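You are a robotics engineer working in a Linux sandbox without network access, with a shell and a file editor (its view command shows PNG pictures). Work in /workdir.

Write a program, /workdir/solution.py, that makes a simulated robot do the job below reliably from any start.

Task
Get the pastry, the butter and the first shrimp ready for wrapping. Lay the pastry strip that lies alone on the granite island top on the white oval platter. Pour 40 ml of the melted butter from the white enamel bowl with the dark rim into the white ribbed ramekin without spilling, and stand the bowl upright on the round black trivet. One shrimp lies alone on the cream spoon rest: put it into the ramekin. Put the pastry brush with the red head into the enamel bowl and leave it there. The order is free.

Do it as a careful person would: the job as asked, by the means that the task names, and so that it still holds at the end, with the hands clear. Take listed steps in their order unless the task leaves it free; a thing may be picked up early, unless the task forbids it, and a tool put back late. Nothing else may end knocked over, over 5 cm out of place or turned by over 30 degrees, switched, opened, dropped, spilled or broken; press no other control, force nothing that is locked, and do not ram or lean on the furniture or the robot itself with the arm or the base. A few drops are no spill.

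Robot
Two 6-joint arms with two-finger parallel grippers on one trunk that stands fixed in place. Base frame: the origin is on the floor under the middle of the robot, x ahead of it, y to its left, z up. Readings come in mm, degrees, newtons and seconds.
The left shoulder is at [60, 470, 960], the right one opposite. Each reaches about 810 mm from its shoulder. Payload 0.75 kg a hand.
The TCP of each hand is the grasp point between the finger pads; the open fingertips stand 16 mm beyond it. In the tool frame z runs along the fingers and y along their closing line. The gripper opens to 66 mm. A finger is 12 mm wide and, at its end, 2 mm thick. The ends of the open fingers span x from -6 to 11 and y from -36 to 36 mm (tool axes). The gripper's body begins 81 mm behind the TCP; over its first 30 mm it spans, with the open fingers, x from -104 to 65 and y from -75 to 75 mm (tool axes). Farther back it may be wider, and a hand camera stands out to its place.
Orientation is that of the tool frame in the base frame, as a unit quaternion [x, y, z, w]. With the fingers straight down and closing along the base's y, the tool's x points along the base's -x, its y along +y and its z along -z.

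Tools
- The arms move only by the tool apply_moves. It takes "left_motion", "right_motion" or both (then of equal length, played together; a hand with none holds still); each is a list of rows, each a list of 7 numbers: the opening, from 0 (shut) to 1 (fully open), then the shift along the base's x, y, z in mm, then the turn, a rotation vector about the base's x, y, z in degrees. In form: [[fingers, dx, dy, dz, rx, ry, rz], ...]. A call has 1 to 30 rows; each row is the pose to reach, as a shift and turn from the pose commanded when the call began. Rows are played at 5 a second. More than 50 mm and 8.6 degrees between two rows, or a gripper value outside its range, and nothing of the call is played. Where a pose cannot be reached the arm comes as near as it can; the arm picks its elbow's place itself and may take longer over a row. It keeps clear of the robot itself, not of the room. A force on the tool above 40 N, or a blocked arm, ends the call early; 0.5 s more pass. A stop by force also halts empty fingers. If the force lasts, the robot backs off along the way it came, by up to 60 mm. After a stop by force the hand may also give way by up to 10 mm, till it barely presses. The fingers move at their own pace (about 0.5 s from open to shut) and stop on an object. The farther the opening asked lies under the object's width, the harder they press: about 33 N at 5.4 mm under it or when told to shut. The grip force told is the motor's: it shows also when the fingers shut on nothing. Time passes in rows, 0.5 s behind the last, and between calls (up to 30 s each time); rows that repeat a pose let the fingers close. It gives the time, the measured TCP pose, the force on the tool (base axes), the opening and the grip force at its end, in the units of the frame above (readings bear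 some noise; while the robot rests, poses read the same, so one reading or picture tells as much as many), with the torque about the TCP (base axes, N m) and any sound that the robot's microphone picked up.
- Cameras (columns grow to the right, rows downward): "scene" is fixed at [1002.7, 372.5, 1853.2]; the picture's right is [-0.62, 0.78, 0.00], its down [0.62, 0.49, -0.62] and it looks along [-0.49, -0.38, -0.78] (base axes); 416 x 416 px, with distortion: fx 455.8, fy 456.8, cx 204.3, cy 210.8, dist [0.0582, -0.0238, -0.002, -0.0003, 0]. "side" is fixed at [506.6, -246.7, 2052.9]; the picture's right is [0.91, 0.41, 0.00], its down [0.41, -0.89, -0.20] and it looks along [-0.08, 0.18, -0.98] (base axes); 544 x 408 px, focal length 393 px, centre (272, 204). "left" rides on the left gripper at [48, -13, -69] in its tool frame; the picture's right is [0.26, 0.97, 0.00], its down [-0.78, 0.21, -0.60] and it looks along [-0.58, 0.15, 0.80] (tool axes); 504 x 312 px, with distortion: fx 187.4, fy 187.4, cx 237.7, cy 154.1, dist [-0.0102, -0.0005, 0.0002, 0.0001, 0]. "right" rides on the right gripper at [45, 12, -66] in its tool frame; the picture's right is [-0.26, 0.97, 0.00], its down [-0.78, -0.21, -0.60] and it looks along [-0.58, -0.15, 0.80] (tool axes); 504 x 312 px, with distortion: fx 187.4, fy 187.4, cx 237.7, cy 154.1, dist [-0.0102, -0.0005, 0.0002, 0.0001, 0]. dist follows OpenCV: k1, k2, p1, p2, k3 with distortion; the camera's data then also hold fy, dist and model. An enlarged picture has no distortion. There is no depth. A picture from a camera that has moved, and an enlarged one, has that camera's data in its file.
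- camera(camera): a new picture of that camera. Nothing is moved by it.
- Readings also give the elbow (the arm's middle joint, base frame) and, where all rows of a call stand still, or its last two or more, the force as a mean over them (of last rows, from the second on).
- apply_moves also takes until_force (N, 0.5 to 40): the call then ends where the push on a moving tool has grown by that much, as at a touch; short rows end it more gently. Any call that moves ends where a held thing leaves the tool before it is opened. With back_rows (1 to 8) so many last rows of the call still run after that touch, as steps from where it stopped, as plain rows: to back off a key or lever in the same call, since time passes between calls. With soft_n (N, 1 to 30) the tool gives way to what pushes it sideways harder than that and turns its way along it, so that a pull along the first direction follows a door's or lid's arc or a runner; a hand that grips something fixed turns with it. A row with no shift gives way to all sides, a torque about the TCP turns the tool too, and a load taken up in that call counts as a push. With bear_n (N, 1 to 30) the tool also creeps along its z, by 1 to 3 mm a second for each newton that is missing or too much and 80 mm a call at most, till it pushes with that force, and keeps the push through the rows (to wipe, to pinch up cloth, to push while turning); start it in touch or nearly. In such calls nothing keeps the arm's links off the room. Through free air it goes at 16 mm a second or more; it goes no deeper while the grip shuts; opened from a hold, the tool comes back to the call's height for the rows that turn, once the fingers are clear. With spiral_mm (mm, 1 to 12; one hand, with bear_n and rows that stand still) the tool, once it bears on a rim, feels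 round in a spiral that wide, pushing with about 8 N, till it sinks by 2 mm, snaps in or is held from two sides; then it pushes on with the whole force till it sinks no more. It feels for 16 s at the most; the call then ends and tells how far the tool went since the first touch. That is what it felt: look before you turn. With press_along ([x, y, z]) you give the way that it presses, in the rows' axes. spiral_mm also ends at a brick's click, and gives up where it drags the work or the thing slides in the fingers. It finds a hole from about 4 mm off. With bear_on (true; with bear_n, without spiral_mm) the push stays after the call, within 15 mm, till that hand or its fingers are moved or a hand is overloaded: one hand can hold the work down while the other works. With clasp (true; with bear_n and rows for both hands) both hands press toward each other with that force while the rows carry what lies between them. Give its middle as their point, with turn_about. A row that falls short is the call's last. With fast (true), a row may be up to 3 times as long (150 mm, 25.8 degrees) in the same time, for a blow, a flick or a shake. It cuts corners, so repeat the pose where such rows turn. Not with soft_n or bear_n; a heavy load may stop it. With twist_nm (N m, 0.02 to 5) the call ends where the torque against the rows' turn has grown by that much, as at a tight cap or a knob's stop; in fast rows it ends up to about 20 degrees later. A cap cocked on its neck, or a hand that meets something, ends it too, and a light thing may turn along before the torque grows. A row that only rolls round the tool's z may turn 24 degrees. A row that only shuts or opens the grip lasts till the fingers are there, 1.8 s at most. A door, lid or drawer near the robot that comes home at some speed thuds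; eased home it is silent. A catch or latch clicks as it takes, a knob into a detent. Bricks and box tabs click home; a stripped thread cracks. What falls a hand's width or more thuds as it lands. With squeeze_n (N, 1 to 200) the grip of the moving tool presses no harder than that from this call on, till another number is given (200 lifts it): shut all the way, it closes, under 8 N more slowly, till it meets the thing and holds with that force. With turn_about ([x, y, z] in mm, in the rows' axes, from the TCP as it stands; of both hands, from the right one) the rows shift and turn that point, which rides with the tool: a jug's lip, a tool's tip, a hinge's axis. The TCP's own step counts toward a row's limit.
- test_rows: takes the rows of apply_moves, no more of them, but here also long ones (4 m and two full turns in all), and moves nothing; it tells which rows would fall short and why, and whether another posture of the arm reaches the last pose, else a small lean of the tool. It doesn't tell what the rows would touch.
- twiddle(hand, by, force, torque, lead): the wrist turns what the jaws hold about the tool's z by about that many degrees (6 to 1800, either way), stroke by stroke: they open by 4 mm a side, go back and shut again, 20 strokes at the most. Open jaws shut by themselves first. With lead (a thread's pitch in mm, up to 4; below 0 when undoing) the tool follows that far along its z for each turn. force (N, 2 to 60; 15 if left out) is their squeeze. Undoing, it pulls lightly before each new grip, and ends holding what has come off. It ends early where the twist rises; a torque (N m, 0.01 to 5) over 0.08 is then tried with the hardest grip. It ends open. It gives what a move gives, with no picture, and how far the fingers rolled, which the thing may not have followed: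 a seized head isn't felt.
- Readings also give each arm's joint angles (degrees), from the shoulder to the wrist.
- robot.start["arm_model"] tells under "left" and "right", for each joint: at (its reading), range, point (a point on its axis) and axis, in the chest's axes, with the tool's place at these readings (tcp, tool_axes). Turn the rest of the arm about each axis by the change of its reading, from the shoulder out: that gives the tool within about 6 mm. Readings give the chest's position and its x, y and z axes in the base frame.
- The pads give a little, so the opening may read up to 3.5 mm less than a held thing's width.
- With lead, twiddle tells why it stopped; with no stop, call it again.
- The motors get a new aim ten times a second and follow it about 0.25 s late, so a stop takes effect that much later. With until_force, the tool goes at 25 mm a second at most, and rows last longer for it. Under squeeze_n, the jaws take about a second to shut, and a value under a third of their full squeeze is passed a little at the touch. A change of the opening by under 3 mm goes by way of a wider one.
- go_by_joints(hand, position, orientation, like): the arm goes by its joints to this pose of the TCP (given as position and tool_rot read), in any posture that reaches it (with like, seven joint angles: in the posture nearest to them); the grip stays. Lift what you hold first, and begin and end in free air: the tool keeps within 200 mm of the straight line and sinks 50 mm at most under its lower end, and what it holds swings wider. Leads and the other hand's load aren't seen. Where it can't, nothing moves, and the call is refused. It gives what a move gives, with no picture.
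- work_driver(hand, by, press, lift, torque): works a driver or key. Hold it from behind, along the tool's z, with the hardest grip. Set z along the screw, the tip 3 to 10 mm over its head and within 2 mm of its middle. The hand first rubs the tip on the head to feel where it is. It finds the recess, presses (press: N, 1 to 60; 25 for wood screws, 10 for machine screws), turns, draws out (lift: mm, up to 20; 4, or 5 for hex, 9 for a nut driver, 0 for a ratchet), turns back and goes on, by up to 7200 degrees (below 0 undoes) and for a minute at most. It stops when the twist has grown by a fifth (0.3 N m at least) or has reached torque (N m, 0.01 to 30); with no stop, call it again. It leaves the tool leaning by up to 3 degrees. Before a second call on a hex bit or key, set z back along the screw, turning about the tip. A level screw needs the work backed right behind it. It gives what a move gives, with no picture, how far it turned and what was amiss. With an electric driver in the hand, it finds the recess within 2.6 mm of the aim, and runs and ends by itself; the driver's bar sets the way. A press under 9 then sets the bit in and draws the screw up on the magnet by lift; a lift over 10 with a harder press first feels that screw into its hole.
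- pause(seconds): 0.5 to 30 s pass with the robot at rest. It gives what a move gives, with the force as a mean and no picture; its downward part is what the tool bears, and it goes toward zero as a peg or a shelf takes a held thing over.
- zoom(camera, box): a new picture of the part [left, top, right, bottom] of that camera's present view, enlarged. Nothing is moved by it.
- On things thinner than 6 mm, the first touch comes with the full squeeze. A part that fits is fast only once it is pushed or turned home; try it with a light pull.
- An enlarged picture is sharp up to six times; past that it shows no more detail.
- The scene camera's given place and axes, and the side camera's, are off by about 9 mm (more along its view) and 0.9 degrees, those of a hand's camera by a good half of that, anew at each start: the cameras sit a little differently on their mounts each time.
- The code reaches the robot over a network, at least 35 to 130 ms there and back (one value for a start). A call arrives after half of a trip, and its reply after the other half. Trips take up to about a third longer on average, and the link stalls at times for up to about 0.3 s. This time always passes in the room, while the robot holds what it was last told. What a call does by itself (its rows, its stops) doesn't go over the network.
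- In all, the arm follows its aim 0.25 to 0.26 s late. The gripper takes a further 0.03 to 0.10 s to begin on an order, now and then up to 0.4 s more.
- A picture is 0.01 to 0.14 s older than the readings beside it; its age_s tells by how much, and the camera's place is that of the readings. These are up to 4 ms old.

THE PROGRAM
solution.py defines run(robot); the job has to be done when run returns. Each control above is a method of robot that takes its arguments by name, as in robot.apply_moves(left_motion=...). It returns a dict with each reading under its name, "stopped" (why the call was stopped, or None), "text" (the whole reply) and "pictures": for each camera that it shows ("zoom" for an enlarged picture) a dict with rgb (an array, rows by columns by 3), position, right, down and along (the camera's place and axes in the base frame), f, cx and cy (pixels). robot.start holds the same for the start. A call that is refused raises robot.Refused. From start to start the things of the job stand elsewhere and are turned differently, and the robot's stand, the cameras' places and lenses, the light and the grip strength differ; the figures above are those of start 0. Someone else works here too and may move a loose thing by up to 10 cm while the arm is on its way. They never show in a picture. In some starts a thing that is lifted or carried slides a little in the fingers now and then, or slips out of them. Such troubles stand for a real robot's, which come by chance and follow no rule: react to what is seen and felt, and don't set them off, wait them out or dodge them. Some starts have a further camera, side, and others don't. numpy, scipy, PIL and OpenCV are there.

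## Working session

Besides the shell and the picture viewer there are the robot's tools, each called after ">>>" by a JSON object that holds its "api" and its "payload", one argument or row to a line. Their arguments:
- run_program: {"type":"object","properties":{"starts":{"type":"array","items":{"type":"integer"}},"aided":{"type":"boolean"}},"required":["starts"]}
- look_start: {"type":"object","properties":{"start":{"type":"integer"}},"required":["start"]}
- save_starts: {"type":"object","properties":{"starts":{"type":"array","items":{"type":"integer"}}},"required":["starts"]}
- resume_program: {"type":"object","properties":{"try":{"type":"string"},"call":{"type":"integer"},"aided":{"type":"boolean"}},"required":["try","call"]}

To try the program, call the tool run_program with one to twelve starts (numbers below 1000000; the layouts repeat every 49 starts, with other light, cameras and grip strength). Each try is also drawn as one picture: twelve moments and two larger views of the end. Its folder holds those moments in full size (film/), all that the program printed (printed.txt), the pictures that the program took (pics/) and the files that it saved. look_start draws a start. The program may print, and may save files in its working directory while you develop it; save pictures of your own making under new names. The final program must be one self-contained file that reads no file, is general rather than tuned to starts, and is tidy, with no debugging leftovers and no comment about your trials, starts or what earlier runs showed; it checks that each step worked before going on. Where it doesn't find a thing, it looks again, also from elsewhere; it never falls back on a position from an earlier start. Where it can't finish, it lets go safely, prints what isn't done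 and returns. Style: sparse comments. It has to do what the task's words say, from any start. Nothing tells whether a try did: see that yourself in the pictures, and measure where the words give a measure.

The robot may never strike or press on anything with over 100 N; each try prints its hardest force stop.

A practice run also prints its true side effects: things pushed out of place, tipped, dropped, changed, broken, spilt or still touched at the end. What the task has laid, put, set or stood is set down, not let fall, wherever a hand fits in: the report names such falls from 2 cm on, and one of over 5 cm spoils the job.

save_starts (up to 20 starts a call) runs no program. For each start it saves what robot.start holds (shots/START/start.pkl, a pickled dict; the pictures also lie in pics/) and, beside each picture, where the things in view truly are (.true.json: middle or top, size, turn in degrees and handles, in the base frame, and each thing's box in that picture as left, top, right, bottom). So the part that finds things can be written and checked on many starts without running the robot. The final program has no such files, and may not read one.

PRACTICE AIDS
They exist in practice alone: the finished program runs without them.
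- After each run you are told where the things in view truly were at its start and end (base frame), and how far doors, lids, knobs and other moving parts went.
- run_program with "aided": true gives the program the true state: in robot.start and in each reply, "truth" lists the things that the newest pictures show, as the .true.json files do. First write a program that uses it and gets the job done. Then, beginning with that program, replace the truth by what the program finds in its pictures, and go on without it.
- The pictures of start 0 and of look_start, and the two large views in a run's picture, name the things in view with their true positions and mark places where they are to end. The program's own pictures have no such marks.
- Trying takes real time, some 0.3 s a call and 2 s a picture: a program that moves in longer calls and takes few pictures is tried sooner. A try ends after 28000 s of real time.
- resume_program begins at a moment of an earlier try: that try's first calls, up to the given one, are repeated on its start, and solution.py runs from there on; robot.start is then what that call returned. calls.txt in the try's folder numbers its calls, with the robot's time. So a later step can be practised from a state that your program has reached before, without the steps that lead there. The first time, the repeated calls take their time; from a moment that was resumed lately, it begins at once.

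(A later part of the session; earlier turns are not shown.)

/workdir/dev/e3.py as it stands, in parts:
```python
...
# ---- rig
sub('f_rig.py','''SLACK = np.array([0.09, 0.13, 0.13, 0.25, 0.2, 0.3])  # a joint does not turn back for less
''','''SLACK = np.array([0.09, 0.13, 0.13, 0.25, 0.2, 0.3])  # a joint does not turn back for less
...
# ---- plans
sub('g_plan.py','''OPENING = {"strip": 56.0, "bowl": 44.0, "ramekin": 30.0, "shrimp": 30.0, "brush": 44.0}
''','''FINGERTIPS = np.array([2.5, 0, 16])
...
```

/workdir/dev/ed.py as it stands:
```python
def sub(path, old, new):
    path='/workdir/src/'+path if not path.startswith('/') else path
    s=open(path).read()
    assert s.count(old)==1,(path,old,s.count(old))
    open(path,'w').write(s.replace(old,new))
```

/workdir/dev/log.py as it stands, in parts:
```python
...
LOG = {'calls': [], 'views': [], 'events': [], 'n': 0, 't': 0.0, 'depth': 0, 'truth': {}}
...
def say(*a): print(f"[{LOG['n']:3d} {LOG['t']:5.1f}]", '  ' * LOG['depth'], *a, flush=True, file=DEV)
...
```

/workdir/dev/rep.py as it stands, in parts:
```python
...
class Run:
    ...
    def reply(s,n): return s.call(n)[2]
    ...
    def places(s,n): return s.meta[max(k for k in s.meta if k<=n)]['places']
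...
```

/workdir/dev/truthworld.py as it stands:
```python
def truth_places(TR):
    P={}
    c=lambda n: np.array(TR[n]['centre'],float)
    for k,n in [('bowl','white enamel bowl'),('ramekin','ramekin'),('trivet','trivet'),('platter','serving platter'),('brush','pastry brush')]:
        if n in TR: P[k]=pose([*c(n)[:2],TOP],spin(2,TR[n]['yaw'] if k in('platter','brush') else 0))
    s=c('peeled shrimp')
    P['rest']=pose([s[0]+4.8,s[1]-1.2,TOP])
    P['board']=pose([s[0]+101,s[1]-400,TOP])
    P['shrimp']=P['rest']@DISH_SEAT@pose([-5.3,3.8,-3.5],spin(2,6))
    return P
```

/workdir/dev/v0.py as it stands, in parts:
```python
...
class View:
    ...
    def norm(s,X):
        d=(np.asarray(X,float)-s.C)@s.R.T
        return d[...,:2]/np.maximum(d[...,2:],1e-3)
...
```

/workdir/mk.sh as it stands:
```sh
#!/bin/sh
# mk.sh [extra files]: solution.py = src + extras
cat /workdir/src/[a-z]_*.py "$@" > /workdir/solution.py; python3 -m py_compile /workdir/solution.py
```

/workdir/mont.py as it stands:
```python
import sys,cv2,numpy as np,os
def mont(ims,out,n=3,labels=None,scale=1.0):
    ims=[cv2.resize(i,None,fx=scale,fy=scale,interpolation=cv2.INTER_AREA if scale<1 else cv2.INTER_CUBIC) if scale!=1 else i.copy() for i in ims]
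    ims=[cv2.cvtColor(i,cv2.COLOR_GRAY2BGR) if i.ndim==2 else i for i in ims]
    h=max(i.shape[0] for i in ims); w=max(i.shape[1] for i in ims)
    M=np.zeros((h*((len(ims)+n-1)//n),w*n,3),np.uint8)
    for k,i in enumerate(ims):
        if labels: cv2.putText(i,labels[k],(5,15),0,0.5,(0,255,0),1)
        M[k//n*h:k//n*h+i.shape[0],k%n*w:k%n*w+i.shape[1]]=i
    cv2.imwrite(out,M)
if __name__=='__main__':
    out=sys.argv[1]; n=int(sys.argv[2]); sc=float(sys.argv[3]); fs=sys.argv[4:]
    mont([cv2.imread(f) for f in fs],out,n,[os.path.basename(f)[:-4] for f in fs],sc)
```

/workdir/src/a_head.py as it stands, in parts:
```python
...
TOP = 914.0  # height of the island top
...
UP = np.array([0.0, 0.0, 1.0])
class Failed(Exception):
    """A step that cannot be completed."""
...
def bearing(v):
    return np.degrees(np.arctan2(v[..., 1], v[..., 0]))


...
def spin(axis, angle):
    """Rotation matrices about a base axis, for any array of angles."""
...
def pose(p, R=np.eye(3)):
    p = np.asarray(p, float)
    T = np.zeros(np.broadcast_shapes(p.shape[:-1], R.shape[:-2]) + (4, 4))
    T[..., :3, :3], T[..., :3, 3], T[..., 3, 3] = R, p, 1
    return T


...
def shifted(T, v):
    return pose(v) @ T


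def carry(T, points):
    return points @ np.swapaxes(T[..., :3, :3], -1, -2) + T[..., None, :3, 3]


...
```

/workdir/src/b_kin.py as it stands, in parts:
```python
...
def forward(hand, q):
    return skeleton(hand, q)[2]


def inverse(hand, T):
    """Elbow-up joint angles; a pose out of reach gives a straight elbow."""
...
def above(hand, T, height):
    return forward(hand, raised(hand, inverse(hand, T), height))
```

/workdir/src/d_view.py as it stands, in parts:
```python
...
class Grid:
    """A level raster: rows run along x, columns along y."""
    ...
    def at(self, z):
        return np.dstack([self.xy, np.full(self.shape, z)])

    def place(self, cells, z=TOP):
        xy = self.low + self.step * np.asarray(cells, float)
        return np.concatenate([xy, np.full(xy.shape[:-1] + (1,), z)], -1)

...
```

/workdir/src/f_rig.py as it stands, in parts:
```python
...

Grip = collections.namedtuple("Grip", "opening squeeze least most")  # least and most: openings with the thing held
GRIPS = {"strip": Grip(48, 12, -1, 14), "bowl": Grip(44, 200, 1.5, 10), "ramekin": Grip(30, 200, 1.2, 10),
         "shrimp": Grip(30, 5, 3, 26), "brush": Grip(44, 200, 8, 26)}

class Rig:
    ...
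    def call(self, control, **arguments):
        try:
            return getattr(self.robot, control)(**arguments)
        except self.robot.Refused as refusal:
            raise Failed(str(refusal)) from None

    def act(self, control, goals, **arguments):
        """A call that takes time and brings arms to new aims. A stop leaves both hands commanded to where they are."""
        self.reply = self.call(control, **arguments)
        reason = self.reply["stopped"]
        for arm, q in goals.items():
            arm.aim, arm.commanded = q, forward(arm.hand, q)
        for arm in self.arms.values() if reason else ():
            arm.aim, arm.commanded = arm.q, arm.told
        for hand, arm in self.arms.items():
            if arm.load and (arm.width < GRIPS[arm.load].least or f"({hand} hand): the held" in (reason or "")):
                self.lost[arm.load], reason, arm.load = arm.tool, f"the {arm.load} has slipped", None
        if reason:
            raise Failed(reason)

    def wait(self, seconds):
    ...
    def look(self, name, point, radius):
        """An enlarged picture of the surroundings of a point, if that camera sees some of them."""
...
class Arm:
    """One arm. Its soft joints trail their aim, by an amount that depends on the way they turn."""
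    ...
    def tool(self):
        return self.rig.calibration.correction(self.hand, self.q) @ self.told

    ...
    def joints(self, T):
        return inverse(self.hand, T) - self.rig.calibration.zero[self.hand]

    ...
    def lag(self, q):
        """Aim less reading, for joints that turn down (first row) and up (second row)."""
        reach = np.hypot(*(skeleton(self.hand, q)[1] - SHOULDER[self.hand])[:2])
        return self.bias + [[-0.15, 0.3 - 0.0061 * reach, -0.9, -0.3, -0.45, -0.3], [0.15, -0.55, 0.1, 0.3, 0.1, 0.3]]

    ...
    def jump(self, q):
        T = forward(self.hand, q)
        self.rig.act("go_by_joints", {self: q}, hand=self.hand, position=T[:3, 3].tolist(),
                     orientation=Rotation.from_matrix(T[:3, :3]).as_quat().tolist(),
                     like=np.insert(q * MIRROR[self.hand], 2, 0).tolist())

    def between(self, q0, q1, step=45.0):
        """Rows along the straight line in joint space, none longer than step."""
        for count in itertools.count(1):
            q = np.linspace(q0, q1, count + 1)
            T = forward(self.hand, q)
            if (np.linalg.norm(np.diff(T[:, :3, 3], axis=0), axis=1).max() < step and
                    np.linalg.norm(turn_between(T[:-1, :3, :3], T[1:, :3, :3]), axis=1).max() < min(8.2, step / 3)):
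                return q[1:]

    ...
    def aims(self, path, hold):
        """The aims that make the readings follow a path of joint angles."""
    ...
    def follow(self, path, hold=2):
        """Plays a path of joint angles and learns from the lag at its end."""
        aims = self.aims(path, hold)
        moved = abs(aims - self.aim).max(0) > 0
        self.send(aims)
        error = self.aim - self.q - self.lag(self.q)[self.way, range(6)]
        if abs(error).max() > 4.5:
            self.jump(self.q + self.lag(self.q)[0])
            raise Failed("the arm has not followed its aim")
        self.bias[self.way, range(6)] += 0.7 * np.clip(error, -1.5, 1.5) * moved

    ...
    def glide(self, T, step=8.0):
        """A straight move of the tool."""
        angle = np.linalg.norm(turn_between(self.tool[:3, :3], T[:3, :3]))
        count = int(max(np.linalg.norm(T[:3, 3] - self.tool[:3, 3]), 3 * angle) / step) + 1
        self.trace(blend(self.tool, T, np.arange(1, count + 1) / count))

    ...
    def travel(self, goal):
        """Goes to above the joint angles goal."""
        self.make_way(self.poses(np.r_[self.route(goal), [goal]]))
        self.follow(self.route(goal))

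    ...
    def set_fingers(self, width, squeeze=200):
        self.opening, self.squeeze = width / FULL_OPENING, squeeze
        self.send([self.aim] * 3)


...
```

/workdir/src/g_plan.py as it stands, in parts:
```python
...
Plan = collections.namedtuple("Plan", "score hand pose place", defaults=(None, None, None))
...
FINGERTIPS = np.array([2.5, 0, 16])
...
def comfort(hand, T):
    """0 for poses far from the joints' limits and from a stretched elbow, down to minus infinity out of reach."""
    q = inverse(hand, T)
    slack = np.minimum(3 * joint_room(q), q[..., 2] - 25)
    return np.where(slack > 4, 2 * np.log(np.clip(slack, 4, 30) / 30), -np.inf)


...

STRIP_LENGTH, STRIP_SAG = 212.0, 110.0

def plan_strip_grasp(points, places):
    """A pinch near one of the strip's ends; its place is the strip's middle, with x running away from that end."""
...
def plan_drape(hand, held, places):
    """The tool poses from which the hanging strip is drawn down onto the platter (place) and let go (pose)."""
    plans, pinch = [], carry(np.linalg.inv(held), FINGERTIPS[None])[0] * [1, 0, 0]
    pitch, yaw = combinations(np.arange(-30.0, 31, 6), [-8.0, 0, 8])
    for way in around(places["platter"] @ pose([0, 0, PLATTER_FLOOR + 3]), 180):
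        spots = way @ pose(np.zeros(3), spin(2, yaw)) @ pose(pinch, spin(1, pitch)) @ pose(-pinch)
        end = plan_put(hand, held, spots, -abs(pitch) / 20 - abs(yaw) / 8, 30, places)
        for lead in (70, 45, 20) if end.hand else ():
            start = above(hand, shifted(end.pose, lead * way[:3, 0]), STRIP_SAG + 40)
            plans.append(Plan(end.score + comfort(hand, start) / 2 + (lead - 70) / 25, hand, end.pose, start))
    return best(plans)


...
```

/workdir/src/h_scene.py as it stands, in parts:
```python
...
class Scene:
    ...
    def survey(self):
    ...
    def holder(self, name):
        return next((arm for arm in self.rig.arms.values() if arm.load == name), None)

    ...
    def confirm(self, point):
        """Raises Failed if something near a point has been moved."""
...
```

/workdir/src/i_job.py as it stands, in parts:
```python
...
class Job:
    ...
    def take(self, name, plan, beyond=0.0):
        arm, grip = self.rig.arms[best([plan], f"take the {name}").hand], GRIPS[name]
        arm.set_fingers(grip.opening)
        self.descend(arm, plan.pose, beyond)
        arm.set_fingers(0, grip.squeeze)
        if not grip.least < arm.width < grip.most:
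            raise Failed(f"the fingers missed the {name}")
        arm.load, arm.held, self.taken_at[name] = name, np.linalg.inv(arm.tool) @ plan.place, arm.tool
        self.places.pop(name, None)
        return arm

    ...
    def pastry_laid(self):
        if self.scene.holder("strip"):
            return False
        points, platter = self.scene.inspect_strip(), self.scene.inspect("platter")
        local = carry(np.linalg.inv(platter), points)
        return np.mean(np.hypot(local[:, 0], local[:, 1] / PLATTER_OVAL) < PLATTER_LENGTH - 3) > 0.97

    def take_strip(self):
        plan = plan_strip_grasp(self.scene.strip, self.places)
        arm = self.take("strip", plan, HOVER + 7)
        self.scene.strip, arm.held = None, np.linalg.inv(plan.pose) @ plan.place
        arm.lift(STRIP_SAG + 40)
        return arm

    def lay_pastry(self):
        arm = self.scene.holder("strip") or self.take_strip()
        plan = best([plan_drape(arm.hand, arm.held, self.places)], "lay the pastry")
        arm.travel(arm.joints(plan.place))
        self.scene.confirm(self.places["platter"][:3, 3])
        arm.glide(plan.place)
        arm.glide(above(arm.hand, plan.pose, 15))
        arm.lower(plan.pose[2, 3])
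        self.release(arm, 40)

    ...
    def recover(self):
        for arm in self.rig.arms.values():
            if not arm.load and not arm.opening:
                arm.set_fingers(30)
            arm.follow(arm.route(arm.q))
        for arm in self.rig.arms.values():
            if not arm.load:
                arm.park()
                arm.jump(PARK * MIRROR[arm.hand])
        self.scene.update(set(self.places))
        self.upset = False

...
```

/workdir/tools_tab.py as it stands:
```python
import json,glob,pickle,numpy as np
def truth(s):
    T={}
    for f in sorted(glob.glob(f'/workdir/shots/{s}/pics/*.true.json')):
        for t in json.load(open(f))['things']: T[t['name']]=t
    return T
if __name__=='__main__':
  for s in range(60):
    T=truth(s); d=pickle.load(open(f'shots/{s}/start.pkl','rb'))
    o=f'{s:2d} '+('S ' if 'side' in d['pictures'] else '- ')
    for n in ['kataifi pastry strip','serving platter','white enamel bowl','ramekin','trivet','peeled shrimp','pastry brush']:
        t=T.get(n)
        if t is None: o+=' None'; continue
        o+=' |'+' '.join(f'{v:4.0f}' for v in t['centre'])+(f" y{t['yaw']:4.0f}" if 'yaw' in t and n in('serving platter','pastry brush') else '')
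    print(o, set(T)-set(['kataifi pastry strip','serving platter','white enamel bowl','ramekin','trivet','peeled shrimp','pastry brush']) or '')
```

```bash
cd /workdir/dev && cp -r ../src ../old/src5 && cat > e30.py <<'EOF'
from ed import sub
sub('f_rig.py','''Grip = collections.namedtuple("Grip", "opening squeeze least most")  # least and most: openings with the thing held
GRIPS = {"strip": Grip(48, 12, -1, 14), "bowl": Grip(44, 200, 1.5, 10), "ramekin": Grip(30, 200, 1.2, 10),
         "shrimp": Grip(30, 5, 3, 26), "brush": Grip(44, 200, 8, 26)}''',
'''Grip = collections.namedtuple("Grip", "opening shut squeeze least most")  # least and most: openings with the thing held
GRIPS = {"strip": Grip(48, 3.5, 200, 0, 14), "bowl": Grip(44, 0, 200, 1.5, 10), "ramekin": Grip(30, 0, 200, 1.2, 10),
         "shrimp": Grip(30, 0, 5, 3, 26), "brush": Grip(44, 0, 200, 8, 26)}''')
sub('f_rig.py','''        """A call that takes time and brings arms to new aims. A stop leaves both hands commanded to where they are."""
        self.reply = self.call(control, **arguments)
        reason = self.reply["stopped"]
        for arm, q in goals.items():
            arm.aim, arm.commanded = q, forward(arm.hand, q)
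        for arm in self.arms.values() if reason else ():
            arm.aim, arm.commanded = arm.q, arm.told
        for hand, arm in self.arms.items():
            if arm.load and (arm.width < GRIPS[arm.load].least or f"({hand} hand): the held" in (reason or "")):
                self.lost[arm.load], reason, arm.load = arm.tool, f"the {arm.load} has slipped", None
        if reason:
            raise Failed(reason)
''','''        """A call that takes time and brings arms to new aims."""
        self.reply = self.call(control, **arguments)
        reason = stop = self.reply["stopped"]
        for arm, q in goals.items():
            arm.aim, arm.commanded = q, forward(arm.hand, q)
        for arm in self.arms.values():
            if arm.load and arm.width < GRIPS[arm.load].least:
                self.lost[arm.load], reason, arm.load = arm.tool, f"the {arm.load} has slipped", None
            if stop:
                arm.aim, arm.commanded = arm.q, arm.told
        if stop and control != "go_by_joints":
            for arm in self.arms.values():
                arm.resume()
        if reason:
            raise Failed(reason)
''')
sub('f_rig.py','''    def between(self, q0''','''    def resume(self):
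        """Gives the arm a known aim again, at the place where it stands."""
        with contextlib.suppress(Failed):
            self.jump(self.q + self.lag(self.q)[0])
        self.way[:] = 0

    def between(self, q0''')
sub('f_rig.py','''            self.jump(self.q + self.lag(self.q)[0])
            raise Failed("the arm has not''','''            self.resume()
            raise Failed("the arm has not''')
sub('i_job.py','arm.set_fingers(0, grip.squeeze)','arm.set_fingers(grip.shut, grip.squeeze)')
sub('i_job.py','if not arm.load and not arm.opening:','if not arm.load and arm.opening < 0.1:')

sub('g_plan.py','STRIP_LENGTH, STRIP_SAG = 212.0, 110.0','''STRIP_LENGTH, STRIP_SAG = 212.0, 150.0
DRAPE = np.array([[160, 185], [110, 160], [70, 125], [40, 85], [18, 48], [0, 15]], float)  # the pinch's lead and height''')
sub('g_plan.py','''    """The tool poses from which the hanging strip is drawn down onto the platter (place) and let go (pose)."""''',
'''    """The tool poses (place) that draw the hanging strip down onto the platter, and the one to let it go at."""''')
sub('g_plan.py','''        for lead in (70, 45, 20) if end.hand else ():
            start = above(hand, shifted(end.pose, lead * way[:3, 0]), STRIP_SAG + 40)
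            plans.append(Plan(end.score + comfort(hand, start) / 2 + (lead - 70) / 25, hand, end.pose, start))
''','''        for share in (1, 0.75, 0.5, 0.2) if end.hand else ():
            path = above(hand, shifted(end.pose, share * DRAPE[:, :1] * way[:3, 0]), DRAPE[:, 1])
            plans.append(Plan(end.score + comfort(hand, path).min() / 2 - 5 * (1 - share), hand, end.pose, path))
''')
sub('i_job.py','''        arm.travel(arm.joints(plan.place))
        self.scene.confirm(self.places["platter"][:3, 3])
        arm.glide(plan.place)
        arm.glide(above(arm.hand, plan.pose, 15))
''','''        arm.travel(arm.joints(plan.place[0]))
        self.scene.confirm(self.places["platter"][:3, 3])
        for T in plan.place:
            arm.glide(T)
''')
EOF
python3 e30.py; cat p6.py; grep -n "def strip_ends" -A22 ../src/e_sight.py
```

```text
from lib import *
from tools_tab import truth
exec(open('truthworld.py').read())
def d(p):
    if p.pose is None: return 'none'
    z=p.pose[:3,2]; return f"{p.score:5.1f} {p.hand[0]} L{np.degrees(np.arccos(-z[2])):3.0f} az{bearing(z):4.0f} x{p.pose[2,0]:4.1f}"
def strip_of(TR):
    k=np.array(TR['kataifi pastry strip']['centre'],float); return carry(pose([*k[:2],TOP],spin(2,-9.5)),Grid((-106,-19),(106,19),2).at(0).reshape(-1,3))
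for s in map(int,sys.argv[1:]) if len(sys.argv)>1 else range(49):
    TR=truth(s); P=truth_places(TR); rm=P['ramekin'][:3,3]; t=time.time(); o=f'{s:2d} {rm[:2]}'
    p=plan_strip_grasp(strip_of(TR),P); dr=plan_drape(p.hand,np.linalg.inv(p.pose)@p.place,P); o+=f' strip in{106-np.linalg.norm((p.place[:3,3]-carry(p.pose,FINGERTIPS[None])[0])[:2]):.0f} {d(p)} drape {d(dr)} y{dr.pose[1,3]-P["platter"][1,3]:.0f}'
    p=plan_bowl_grasp(P); held=np.linalg.inv(p.pose)@p.place; sc,yaw,way=plan_pour(p.hand,held,P); st=plan_bowl_stand(p.hand,held,yaw,P)
    o+=f' | bowl {d(p)} y{bearing(p.place[:3,0]):.0f} pour {sc:.1f} {yaw:.0f} {way:.0f} st {st.score:.1f} {bearing(st.place[:3,0]):.0f}'; P['bowl']=st.place
    G=shrimp_grasps(P); tg=plan_room_for_shrimp(G,P); v=tg-rm; o+=f' | room {np.linalg.norm(v):.0f}/{bearing(v):.0f}'
    if v.any(): o+=' '+d(plan_ramekin_move(tg,P))
    P['ramekin']=pose(tg); p=plan_shrimp_grasp(G,P); pu=plan_shrimp_put(p.hand,np.linalg.inv(p.pose)@p.place,P); o+=f' shr {d(p)} put {d(pu)} z{carry(pu.place,SHRIMP)[:,2].mean()-TOP-16.5:.0f}'
    P['ramekin']=pose(rm); p=plan_brush_grasp(P); o+=f' | brush {d(p)} {d(plan_brush_put(p.hand,np.linalg.inv(p.pose)@p.place,P))}'
    print(o,round(time.time()-t),flush=True)
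218:def strip_ends(points, inset):
219-    """Poses on the strip that far from each of its ends, with x running along it."""
220-    run = points @ long_axis(points)
221-    for end in points[[run.argmin(), run.argmax()]]:
222-        near, part = (points[np.linalg.norm(points - end, axis=1) < reach] for reach in (150, 100))
223-        for _ in range(3):
224-            axis = long_axis(part)
225-            axis *= np.sign(axis @ (part.mean(0) - end))
226-            depth = near @ axis - np.percentile(near @ axis, 1)
227-            part = near[depth < 75]
228-        off = abs(depth - min(inset, depth.max() / 2))
229-        yield pose(near[off < off.min() + 10].mean(0), spin(2, bearing(axis)))
230-
231-
232-def find_board(view, stone):
233-    """The cutting board, by the corner at which it comes nearest to the robot's right."""
234-    grid = Grid((500, -700), (1000, 500), 4.0)
235-    tints, shown = view.tints(grid.at(TOP + BOARD_HEIGHT))
236-    wood = largest_patch(shown & (blur(tints[..., 2] - stone[2], 1) > 0.2), 0)
237-    if wood.sum() * grid.step ** 2 > 30000:
238-        return pose(np.percentile(grid.at(TOP)[wood], 0.5, axis=0))
239-
240-
```

```bash
cd /workdir && ./mk.sh && cd dev && cat lib.py | head -20; cat > p7.py <<'EOF'
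from lib import *
from tools_tab import truth
exec(open('truthworld.py').read())
def d(p):
    if p.pose is None: return 'none'
    z=p.pose[:3,2]; return f"{p.score:5.1f} {p.hand[0]} L{np.degrees(np.arccos(-z[2])):3.0f} az{bearing(z):4.0f} x{p.pose[2,0]:4.1f}"
def strip_of(TR):
    k=np.array(TR['kataifi pastry strip']['centre'],float); return carry(pose([*k[:2],TOP],spin(2,-9.5)),Grid((-106,-19),(106,19),2).at(0).reshape(-1,3))
for s in map(int,sys.argv[1:]) if len(sys.argv)>1 else range(49):
    TR=truth(s); P=truth_places(TR); rm=P['ramekin'][:3,3]; t=time.time(); o=f'{s:2d} {rm[:2]}'
    p=plan_strip_grasp(strip_of(TR),P); dr=plan_drape(p.hand,np.linalg.inv(p.pose)@p.place,P); o+=f' strip in{106-np.linalg.norm((p.place[:3,3]-carry(p.pose,FINGERTIPS[None])[0])[:2]):.0f} {d(p)} drape {d(dr)} y{dr.pose[1,3]-P["platter"][1,3]:.0f}'
    print(o,np.round(dr.place[0,:3,3]-dr.pose[:3,3]),np.round(inverse(p.hand,dr.place[0])),round(time.time()-t),flush=True)
EOF
python3 p7.py 0 1 2 3 4 5 6 11 24 25 30 9
```

```text
import glob,sys,pickle,time,os
sys.path.insert(0,'/workdir')
from mont import mont
for _f in sorted(glob.glob('/workdir/src/[a-y]_*.py')): exec(compile(open(_f).read(),_f,'exec'))
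np.set_printoptions(linewidth=200,suppress=True,precision=2)
def qof(rd,h): return np.delete(rd[h+'_joint angles'],2)*MIRROR[h]
def told(rd,h): return pose(rd[h+'_position'],Rotation.from_quat(rd[h+'_tool_rot']).as_matrix())
def unplain(o):
    if isinstance(o,dict):
        if '_view' in o:
            v=View.__new__(View); v.__dict__.update(o); return v
        return {k:unplain(v) for k,v in o.items()}
    if isinstance(o,list): return [unplain(v) for v in o]
    return o
def load(run,name='data.pkl'): return unplain(pickle.load(open(f'/workdir/runs/{run}/{name}','rb')))
def gridpic(v,c,half,z,res=0.25,step=10,marks=()):
    g=Grid(np.array(c[:2])-half,np.array(c[:2])+half,res); im=g.mosaic(v if isinstance(v,list) else [v],z)[0][:,:,::-1].copy()
    hx,hy=np.broadcast_to(half,2)
    for t in range(-300,301,step):
        i=int((t+hx)/res); j=int((t+hy)/res)
 0 [600.   0.] strip in30  -5.6 l L 15 az  -9 x-0.3 drape  -5.5 l L 15 az -82 x-0.3 y77 [-23. -72. 182.] [-18.  29.  40. -13.  87.  64.] 1
 1 [500.   0.] strip in30  -1.0 l L  6 az  -9 x 0.1 drape  -1.0 l L  6 az -90 x 0.1 y80 [ -22. -146.  182.] [ -32.   18.   56.   -5.   83. -121.] 1
 2 [500. -50.] strip in30  -1.5 l L  9 az  -9 x 0.2 drape  -1.4 l L  9 az -90 x 0.2 y81 [ -20. -146.  182.] [ -35.   25.   45.   -7.   86. -125.] 1
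 3 [550. -50.] strip in30  -3.2 l L 15 az  -9 x 0.3 drape  -3.1 l L 15 az -90 x 0.3 y83 [ -21. -109.  182.] [ -27.   30.   38.  -13.   87. -117.] 1
 4 [ 500. -100.] strip in30  -2.1 l L 18 az  -9 x-0.3 drape  -1.9 l L 18 az -90 x-0.3 y79 [ -19. -146.  182.] [-37.  31.  37. -14.  84.  53.] 1
 5 [550.   0.] strip in30  -3.0 l L  6 az  -9 x 0.1 drape  -2.8 l L  6 az -90 x 0.1 y80 [ -23. -109.  182.] [ -26.   26.   42.   -5.   90. -116.] 1
 6 [600. -50.] strip in30  -5.2 l L 24 az  -9 x 0.4 drape  -4.9 l L 24 az -82 x 0.4 y84 [ -21. -111.  182.] [ -23.   36.   31.  -20.   84. -121.] 1
11 [ 550. -100.] strip in30  -3.5 l L 27 az  -9 x-0.5 drape  -3.2 l L 27 az -90 x-0.5 y81 [ -21. -109.  181.] [-28.  33.  37. -24.  81.  63.] 1
24 [450. -50.] strip in30  -1.0 l L  6 az  -9 x 0.1 drape  -1.0 l L  6 az -90 x 0.1 y80 [ -20. -143.  182.] [ -39.   15.   61.   -5.   80. -129.] 1
25 [600. -50.] strip in30  -5.2 l L 24 az  -9 x 0.4 drape  -4.9 l L 24 az -82 x 0.4 y84 [ -21. -111.  182.] [ -23.   36.   31.  -20.   84. -121.] 1
30 [ 500. -100.] strip in30  -2.1 l L 18 az  -9 x-0.3 drape  -1.9 l L 18 az -90 x-0.3 y79 [ -19. -146.  182.] [-37.  31.  37. -14.  84.  53.] 1
 9 [500.   0.] strip in30  -1.0 l L  6 az  -9 x 0.1 drape  -1.0 l L  6 az -90 x 0.1 y80 [ -22. -146.  182.] [ -32.   18.   56.   -5.   83. -121.] 1
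```

```bash
cd /workdir/dev && python3 - <<'EOF'
from ed import sub
sub('g_plan.py','''            plans.append(Plan(end.score + comfort(hand, path).min() / 2 - 5 * (1 - share), hand, end.pose, path))
''','''            strain = comfort(hand, path).min() - comfort(hand, end.pose)
            plans.append(Plan(end.score + strain - 5 * (1 - share), hand, end.pose, path))
''')
EOF
python3 p7.py 0 1 2 3 4 5 6 11 24 25 30 9
```

```text
 0 [600.   0.] strip in30  -6.0 l L 15 az  -9 x-0.3 drape  -5.9 l L 15 az -82 x-0.3 y77 [-23. -72. 182.] [-18.  29.  40. -13.  87.  64.] 1
 1 [500.   0.] strip in30  -1.0 l L  6 az  -9 x 0.1 drape  -1.0 l L  6 az -90 x 0.1 y80 [ -22. -146.  182.] [ -32.   18.   56.   -5.   83. -121.] 1
 2 [500. -50.] strip in30  -1.9 l L  9 az  -9 x 0.2 drape  -1.9 l L  9 az -90 x 0.2 y81 [ -20. -146.  182.] [ -35.   25.   45.   -7.   86. -125.] 1
 3 [550. -50.] strip in30  -4.0 l L 15 az  -9 x 0.3 drape  -3.9 l L 15 az -90 x 0.3 y83 [ -21. -109.  182.] [ -27.   30.   38.  -13.   87. -117.] 1
 4 [ 500. -100.] strip in30  -2.7 l L 18 az  -9 x-0.3 drape  -2.5 l L 18 az -90 x-0.3 y79 [ -21. -106.  182.] [-34.  22.  52. -15.  78.  58.] 1
 5 [550.   0.] strip in50  -3.3 l L 33 az  -9 x 0.5 drape  -1.0 l L 33 az -90 x 0.5 y67 [ -22. -151.  180.] [ -22.   23.   56.  -32.   72. -105.] 1
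 6 [600. -50.] strip in30  -5.8 l L 24 az  -9 x 0.4 drape  -5.6 l L 24 az -82 x 0.4 y84 [-22. -72. 182.] [ -19.   29.   43.  -22.   80. -116.] 0
11 [ 550. -100.] strip in30  -4.3 l L 27 az  -9 x-0.5 drape  -4.0 l L 27 az -90 x-0.5 y81 [-22. -70. 181.] [-25.  26.  49. -25.  77.  69.] 1
24 [450. -50.] strip in30  -1.0 l L  6 az  -9 x 0.1 drape  -1.0 l L  6 az -90 x 0.1 y80 [ -20. -143.  182.] [ -39.   15.   61.   -5.   80. -129.] 1
25 [600. -50.] strip in30  -5.8 l L 24 az  -9 x 0.4 drape  -5.6 l L 24 az -82 x 0.4 y84 [-22. -72. 182.] [ -19.   29.   43.  -22.   80. -116.] 0
30 [ 500. -100.] strip in30  -2.7 l L 18 az  -9 x-0.3 drape  -2.5 l L 18 az -90 x-0.3 y79 [ -21. -106.  182.] [-34.  22.  52. -15.  78.  58.] 1
 9 [500.   0.] strip in30  -1.0 l L  6 az  -9 x 0.1 drape  -1.0 l L  6 az -90 x 0.1 y80 [ -22. -146.  182.] [ -32.   18.   56.   -5.   83. -121.] 1
```

```bash
cd /workdir && cat > dev/x6.py <<'EOF'

# ======== experiment: drape
def _z(s, tag):
    arm = s.scene.holder('strip') or s.rig.arms['left']
    s.rig.look('scene', arm.tool[:3, 3] - 70 * UP, 170); t = LOG['truth'].get('kataifi pastry strip', {})
    say('Z', tag, carry(arm.tool, FINGERTIPS[None])[0], t.get('centre'), t.get('corners'))
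_glide = Arm.glide
def _run6(s):
    def g(arm, T, step=8.0):
        _glide(arm, T, step); _z(s, 'glide')
    Arm.glide = g
    s.scene.survey()
    s.pastry_laid(); s.take_strip(); _z(s, 'lifted')
    s.lay_pastry()
    print(s.pastry_laid(), LOG['truth']['kataifi pastry strip'])
Job.run = _run6
EOF
./mk.sh dev/log.py dev/x6.py
```

```text
(no output)
```

>>> {"api": "run_program", "payload": {
  "starts": [0,1,2,3,4,5,6,11],
  "aided": true
}}

```text
start 0: the program ran to its end; ended at 166 s after 151 calls; force stops 0; side effects: none; picture: runs/015_start0/film.png
truly, at the start (base frame, mm): kataifi pastry strip middle [578.0, 101.0, 919.0]; serving platter middle [610.0, 250.0, 928.0], turned -90.0 degrees; white enamel bowl middle [661.0, -208.0, 953.0], turned -174.0 degrees; ramekin middle [600.0, 0.0, 937.0], turned -90.0 degrees; trivet middle [425.0, -72.0, 923.0], turned -90.0 degrees; peeled shrimp middle [684.0, 33.0, 932.0]; pastry brush middle [589.0, -378.0, 920.0], turned 171.0 degrees
truly, at the end (base frame, mm): kataifi pastry strip middle [616.0, 265.0, 927.0]; serving platter middle [610.0, 250.0, 928.0], turned -90.0 degrees; white enamel bowl middle [661.0, -208.0, 953.0], turned -174.0 degrees; ramekin middle [600.0, 0.0, 937.0], turned -90.0 degrees; trivet middle [425.0, -72.0, 923.0], turned -90.0 degrees; peeled shrimp middle [684.0, 33.0, 932.0]; pastry brush middle [589.0, -378.0, 920.0], turned 171.0 degrees; cream spoon rest middle [724.0, 31.0, 941.0], turned -90.0 degrees
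True {'name': 'kataifi pastry strip', 'centre': [616.0, 265.0, 927.0], 'corners': [[603.0, 343.0, 922.0], [591.0, 351.0, 927.0], [572.0, 241.0, 929.0], [635.0, 218.0, 937.0]], 'top_z': 945.0}
t 165.9 calls 151 fails [] ml None

start 1: the program crashed; ended at 122 s after 91 calls; force stops 0; side effects: kataifi strip is still touched; picture: runs/015_start1/film.png
truly, at the start (base frame, mm): kataifi pastry strip middle [478.0, 101.0, 919.0]; serving platter middle [510.0, 250.0, 928.0], turned -90.0 degrees; white enamel bowl middle [490.0, -150.0, 953.0], turned -90.0 degrees; ramekin middle [500.0, 0.0, 937.0], turned -90.0 degrees; trivet middle [330.0, -29.0, 923.0], turned -96.0 degrees; peeled shrimp middle [584.0, 33.0, 932.0]; pastry brush middle [527.0, -294.0, 920.0], turned -165.0 degrees; cream spoon rest middle [624.0, 32.0, 941.0], turned -90.0 degrees; lemon middle [640.0, -660.0, 942.0], turned -60.0 degrees
truly, at the end (base frame, mm): kataifi pastry strip middle [478.0, 98.0, 927.0]; serving platter middle [510.0, 250.0, 928.0], turned -90.0 degrees; white enamel bowl middle [490.0, -150.0, 953.0], turned -90.0 degrees; ramekin middle [500.0, 0.0, 937.0], turned -90.0 degrees; trivet middle [330.0, -29.0, 923.0], turned -96.0 degrees; peeled shrimp middle [584.0, 33.0, 932.0]; pastry brush middle [527.0, -294.0, 920.0], turned -165.0 degrees; cream spoon rest middle [624.0, 32.0, 941.0], turned -90.0 degrees
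s)
    ~~~~~~~~~^^^^^^
  File "solution.py", line 1005, in send
    self.rig.play({self: aims}, squeeze_n=self.squeeze)
    ~~~~~~~~~~~~~^^^^^^^^^^^^^^^^^^^^^^^^^^^^^^^^^^^^^^
  File "solution.py", line 848, in play
    self.act("apply_moves", {arm: q[-1] for arm, q in rows.items()},
    ~~~~~~~~^^^^^^^^^^^^^^^^^^^^^^^^^^^^^^^^^^^^^^^^^^^^^^^^^^^^^^^^
             **{arm.hand + "_motion": arm.motion(q) for arm, q in rows.items()}, **options)
             ^^^^^^^^^^^^^^^^^^^^^^^^^^^^^^^^^^^^^^^^^^^^^^^^^^^^^^^^^^^^^^^^^^^^^^^^^^^^^^
  File "solution.py", line 837, in act
    raise Failed(reason)
<run_path>.Failed: stopped in row 4 (left hand): the held thing left the tool; the commanded pose is now the measured one
t 121.8 calls 91 fails [] ml None
Traceback (most recent call last):
  File "solution.py", line 1958, in run
    try: _run(Recorder(robot))
         ~~~~^^^^^^^^^^^^^^^^^
  File "solution.py", line 1868, in run
    Job(robot).run()
    ~~~~~~~~~~~~~~^^
  File "solution.py", line 1974, in _run6
    s.pastry_laid(); s.take_strip(); _z(s, 'lifted')
                     ~~~~~~~~~~~~^^
  File "solution.py", line 1659, in take_strip
    arm.lift(STRIP_SAG + 40)
    ~~~~~~~~^^^^^^^^^^^^^^^^
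  File "solution.py", line 1041, in lift
    self.move(raised(self.hand, self.q, height), step)
    ~~~~~~~~~^^^^^^^^^^^^^^^^^^^^^^^^^^^^^^^^^^^^^^^^^
  File "solution.py", line 1037, in move
    self.follow(self.between(self.q, q, step))
    ~~~~~~~~~~~^^^^^^^^^^^^^^^^^^^^^^^^^^^^^^^
  File "solution.py", line 1011, in follow
    self.send(aims)
    ~~~~~~~~~^^^^^^
  File "solution.py", line 1005, in send
    self.rig.play({self: aims}, squeeze_n=self.squeeze)
    ~~~~~~~~~~~~~^^^^^^^^^^^^^^^^^^^^^^^^^^^^^^^^^^^^^^
  File "solution.py", line 848, in play
    self.act("apply_moves", {arm: q[-1] for arm, q in rows.items()},
    ~~~~~~~~^^^^^^^^^^^^^^^^^^^^^^^^^^^^^^^^^^^^^^^^^^^^^^^^^^^^^^^^
  File "solution.py", line 837, in act
    raise Failed(reason)
<run_path>.Failed: stopped in row 4 (left hand): the held thing left the tool; the commanded pose is now the measured one

start 2: the program ran to its end; ended at 175 s after 145 calls; force stops 0; side effects: none; picture: runs/015_start2/film.png
truly, at the start (base frame, mm): kataifi pastry strip middle [478.0, 51.0, 919.0]; serving platter middle [510.0, 200.0, 928.0], turned -90.0 degrees; white enamel bowl middle [521.0, -212.0, 953.0], turned -2.0 degrees; ramekin middle [500.0, -50.0, 937.0], turned -90.0 degrees; trivet middle [342.0, -155.0, 923.0], turned 163.0 degrees; peeled shrimp middle [584.0, -17.0, 932.0]; pastry brush middle [505.0, -445.0, 920.0], turned 39.0 degrees; cream spoon rest middle [624.0, -18.0, 941.0], turned -90.0 degrees
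truly, at the end (base frame, mm): kataifi pastry strip middle [508.0, 197.0, 926.0]; serving platter middle [510.0, 200.0, 928.0], turned -90.0 degrees; white enamel bowl middle [521.0, -212.0, 953.0], turned -2.0 degrees; ramekin middle [500.0, -50.0, 937.0], turned -90.0 degrees; trivet middle [342.0, -155.0, 923.0], turned 163.0 degrees; peeled shrimp middle [584.0, -17.0, 932.0]; pastry brush middle [505.0, -445.0, 920.0], turned 39.0 degrees; cream spoon rest middle [624.0, -18.0, 941.0], turned -90.0 degrees; black pot lid middle [855.0, 374.0, 1081.0], turned -66.0 degrees; black pot middle [855.0, 374.0, 983.0], turned -55.0 degrees
True {'name': 'kataifi pastry strip', 'centre': [508.0, 197.0, 926.0], 'corners': [[517.0, 92.0, 927.0], [526.0, 291.0, 921.0], [495.0, 295.0, 922.0], [517.0, 92.0, 927.0]], 'top_z': 933.0}
t 174.0 calls 145 fails [] ml None

start 3: the program ran to its end; ended at 183 s after 150 calls; force stops 0; side effects: none; picture: runs/015_start3/film.png
truly, at the start (base frame, mm): kataifi pastry strip middle [528.0, 51.0, 919.0]; serving platter middle [560.0, 200.0, 928.0], turned -90.0 degrees; white enamel bowl middle [540.0, -200.0, 953.0], turned -90.0 degrees; ramekin middle [550.0, -50.0, 937.0], turned -90.0 degrees; trivet middle [381.0, -108.0, 923.0], turned -180.0 degrees; peeled shrimp middle [634.0, -17.0, 932.0]; pastry brush middle [577.0, -420.0, 920.0], turned -125.0 degrees
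truly, at the end (base frame, mm): kataifi pastry strip middle [562.0, 214.0, 928.0]; serving platter middle [560.0, 200.0, 928.0], turned -90.0 degrees; white enamel bowl middle [540.0, -200.0, 953.0], turned -90.0 degrees; ramekin middle [550.0, -50.0, 937.0], turned -90.0 degrees; trivet middle [381.0, -108.0, 923.0], turned -180.0 degrees; peeled shrimp middle [634.0, -17.0, 932.0]; pastry brush middle [577.0, -420.0, 920.0], turned -125.0 degrees; cream spoon rest middle [674.0, -18.0, 941.0], turned -90.0 degrees; black pot lid middle [905.0, 374.0, 1081.0], turned -66.0 degrees; black pot middle [905.0, 374.0, 983.0], turned -55.0 degrees
True {'name': 'kataifi pastry strip', 'centre': [562.0, 214.0, 928.0], 'corners': [[563.0, 295.0, 923.0], [553.0, 304.0, 926.0], [506.0, 182.0, 929.0], [561.0, 157.0, 938.0]], 'top_z': 948.0}
t 183.0 calls 150 fails [] ml None

start 4: the program ran to its end; ended at 181 s after 134 calls; force stops 0; side effects: none; picture: runs/015_start4/film.png
truly, at the start (base frame, mm): kataifi pastry strip middle [478.0, 1.0, 919.0]; serving platter middle [510.0, 150.0, 928.0], turned -90.0 degrees; white enamel bowl middle [490.0, -250.0, 953.0], turned -90.0 degrees; ramekin middle [500.0, -100.0, 937.0], turned -90.0 degrees; trivet middle [335.0, -256.0, 923.0], turned 77.0 degrees; peeled shrimp middle [584.0, -67.0, 932.0]; pastry brush middle [402.0, -455.0, 920.0], turned -175.0 degrees; cream spoon rest middle [624.0, -68.0, 941.0], turned -90.0 degrees
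truly, at the end (base frame, mm): kataifi pastry strip middle [403.0, 63.0, 932.0]; serving platter middle [510.0, 150.0, 928.0], turned -90.0 degrees; white enamel bowl middle [490.0, -250.0, 953.0], turned -90.0 degrees; ramekin middle [500.0, -100.0, 937.0], turned -90.0 degrees; trivet middle [335.0, -256.0, 923.0], turned 77.0 degrees; peeled shrimp middle [584.0, -67.0, 932.0]; pastry brush middle [402.0, -455.0, 920.0], turned -175.0 degrees; cream spoon rest middle [624.0, -68.0, 941.0], turned -90.0 degrees; black pot lid middle [855.0, 324.0, 1081.0], turned -66.0 degrees; black pot middle [855.0, 324.0, 983.0], turned -55.0 degrees
False {'name': 'kataifi pastry strip', 'centre': [403.0, 63.0, 932.0], 'corners': [[497.0, 105.0, 929.0], [479.0, 131.0, 928.0], [309.0, 17.0, 923.0], [309.0, 17.0, 923.0]], 'top_z': 957.0}
t 180.2 calls 134 fails [] ml None

start 5: the program ran to its end; ended at 169 s after 131 calls; force stops 0; side effects: none; picture: runs/015_start5/film.png
truly, at the start (base frame, mm): kataifi pastry strip middle [528.0, 101.0, 919.0]; serving platter middle [560.0, 250.0, 928.0], turned -90.0 degrees; white enamel bowl middle [540.0, -150.0, 953.0], turned -90.0 degrees; ramekin middle [550.0, 0.0, 937.0], turned -90.0 degrees; trivet middle [380.0, -6.0, 923.0], turned 174.0 degrees; peeled shrimp middle [634.0, 33.0, 932.0]; pastry brush middle [639.0, -382.0, 920.0], turned 97.0 degrees
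truly, at the end (base frame, mm): kataifi pastry strip middle [558.0, 251.0, 926.0]; serving platter middle [560.0, 250.0, 928.0], turned -90.0 degrees; white enamel bowl middle [540.0, -150.0, 953.0], turned -90.0 degrees; ramekin middle [550.0, 0.0, 937.0], turned -90.0 degrees; trivet middle [380.0, -6.0, 923.0], turned 174.0 degrees; peeled shrimp middle [634.0, 33.0, 932.0]; pastry brush middle [639.0, -382.0, 920.0], turned 97.0 degrees; cream spoon rest middle [674.0, 32.0, 941.0], turned -90.0 degrees; black pot lid middle [905.0, 424.0, 1081.0], turned -66.0 degrees; black pot middle [905.0, 424.0, 983.0], turned -55.0 degrees
True {'name': 'kataifi pastry strip', 'centre': [558.0, 251.0, 926.0], 'corners': [[572.0, 144.0, 927.0], [578.0, 351.0, 926.0], [545.0, 355.0, 927.0], [558.0, 152.0, 924.0]], 'top_z': 935.0}
t 168.7 calls 131 fails [] ml None

start 6: the program ran to its end; ended at 179 s after 143 calls; force stops 0; side effects: none; picture: runs/015_start6/film.png
truly, at the start (base frame, mm): kataifi pastry strip middle [578.0, 51.0, 919.0]; serving platter middle [610.0, 200.0, 928.0], turned -90.0 degrees; white enamel bowl middle [590.0, -200.0, 953.0], turned -90.0 degrees; ramekin middle [600.0, -50.0, 937.0], turned -90.0 degrees; trivet middle [425.0, -122.0, 923.0], turned -90.0 degrees; peeled shrimp middle [684.0, -17.0, 932.0]; pastry brush middle [599.0, -441.0, 920.0], turned -156.0 degrees
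truly, at the end (base frame, mm): kataifi pastry strip middle [614.0, 224.0, 928.0]; serving platter middle [610.0, 200.0, 928.0], turned -90.0 degrees; white enamel bowl middle [590.0, -200.0, 953.0], turned -90.0 degrees; ramekin middle [600.0, -50.0, 937.0], turned -90.0 degrees; trivet middle [425.0, -122.0, 923.0], turned -90.0 degrees; peeled shrimp middle [684.0, -17.0, 932.0]; pastry brush middle [599.0, -441.0, 920.0], turned -156.0 degrees; cream spoon rest middle [724.0, -18.0, 941.0], turned -90.0 degrees; black pot lid middle [955.0, 374.0, 1081.0], turned -66.0 degrees; black pot middle [955.0, 374.0, 983.0], turned -55.0 degrees
True {'name': 'kataifi pastry strip', 'centre': [614.0, 224.0, 928.0], 'corners': [[599.0, 302.0, 926.0], [587.0, 309.0, 929.0], [569.0, 178.0, 929.0], [627.0, 170.0, 938.0]], 'top_z': 946.0}
t 178.8 calls 143 fails [] ml None

start 11: the program ran to its end; ended at 178 s after 153 calls; force stops 0; side effects: none; picture: runs/015_start11/film.png
truly, at the start (base frame, mm): kataifi pastry strip middle [528.0, 1.0, 919.0]; serving platter middle [560.0, 150.0, 928.0], turned -90.0 degrees; white enamel bowl middle [597.0, -296.0, 953.0], turned -82.0 degrees; ramekin middle [550.0, -100.0, 937.0], turned -90.0 degrees; trivet middle [391.0, -213.0, 923.0], turned -167.0 degrees; peeled shrimp middle [634.0, -67.0, 932.0]; pastry brush middle [552.0, -502.0, 920.0], turned 49.0 degrees
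truly, at the end (base frame, mm): kataifi pastry strip middle [566.0, 157.0, 928.0]; serving platter middle [560.0, 150.0, 928.0], turned -90.0 degrees; white enamel bowl middle [597.0, -296.0, 953.0], turned -82.0 degrees; ramekin middle [550.0, -100.0, 937.0], turned -90.0 degrees; trivet middle [391.0, -213.0, 923.0], turned -167.0 degrees; peeled shrimp middle [634.0, -67.0, 932.0]; pastry brush middle [552.0, -502.0, 920.0], turned 49.0 degrees; cream spoon rest middle [674.0, -68.0, 941.0], turned -90.0 degrees; black pot lid middle [905.0, 324.0, 1081.0], turned -66.0 degrees; black pot middle [905.0, 324.0, 983.0], turned -55.0 degrees
True {'name': 'kataifi pastry strip', 'centre': [566.0, 157.0, 928.0], 'corners': [[561.0, 247.0, 923.0], [552.0, 256.0, 927.0], [533.0, 90.0, 936.0], [579.0, 99.0, 930.0]], 'top_z': 948.0}
t 177.7 calls 153 fails [] ml None
```

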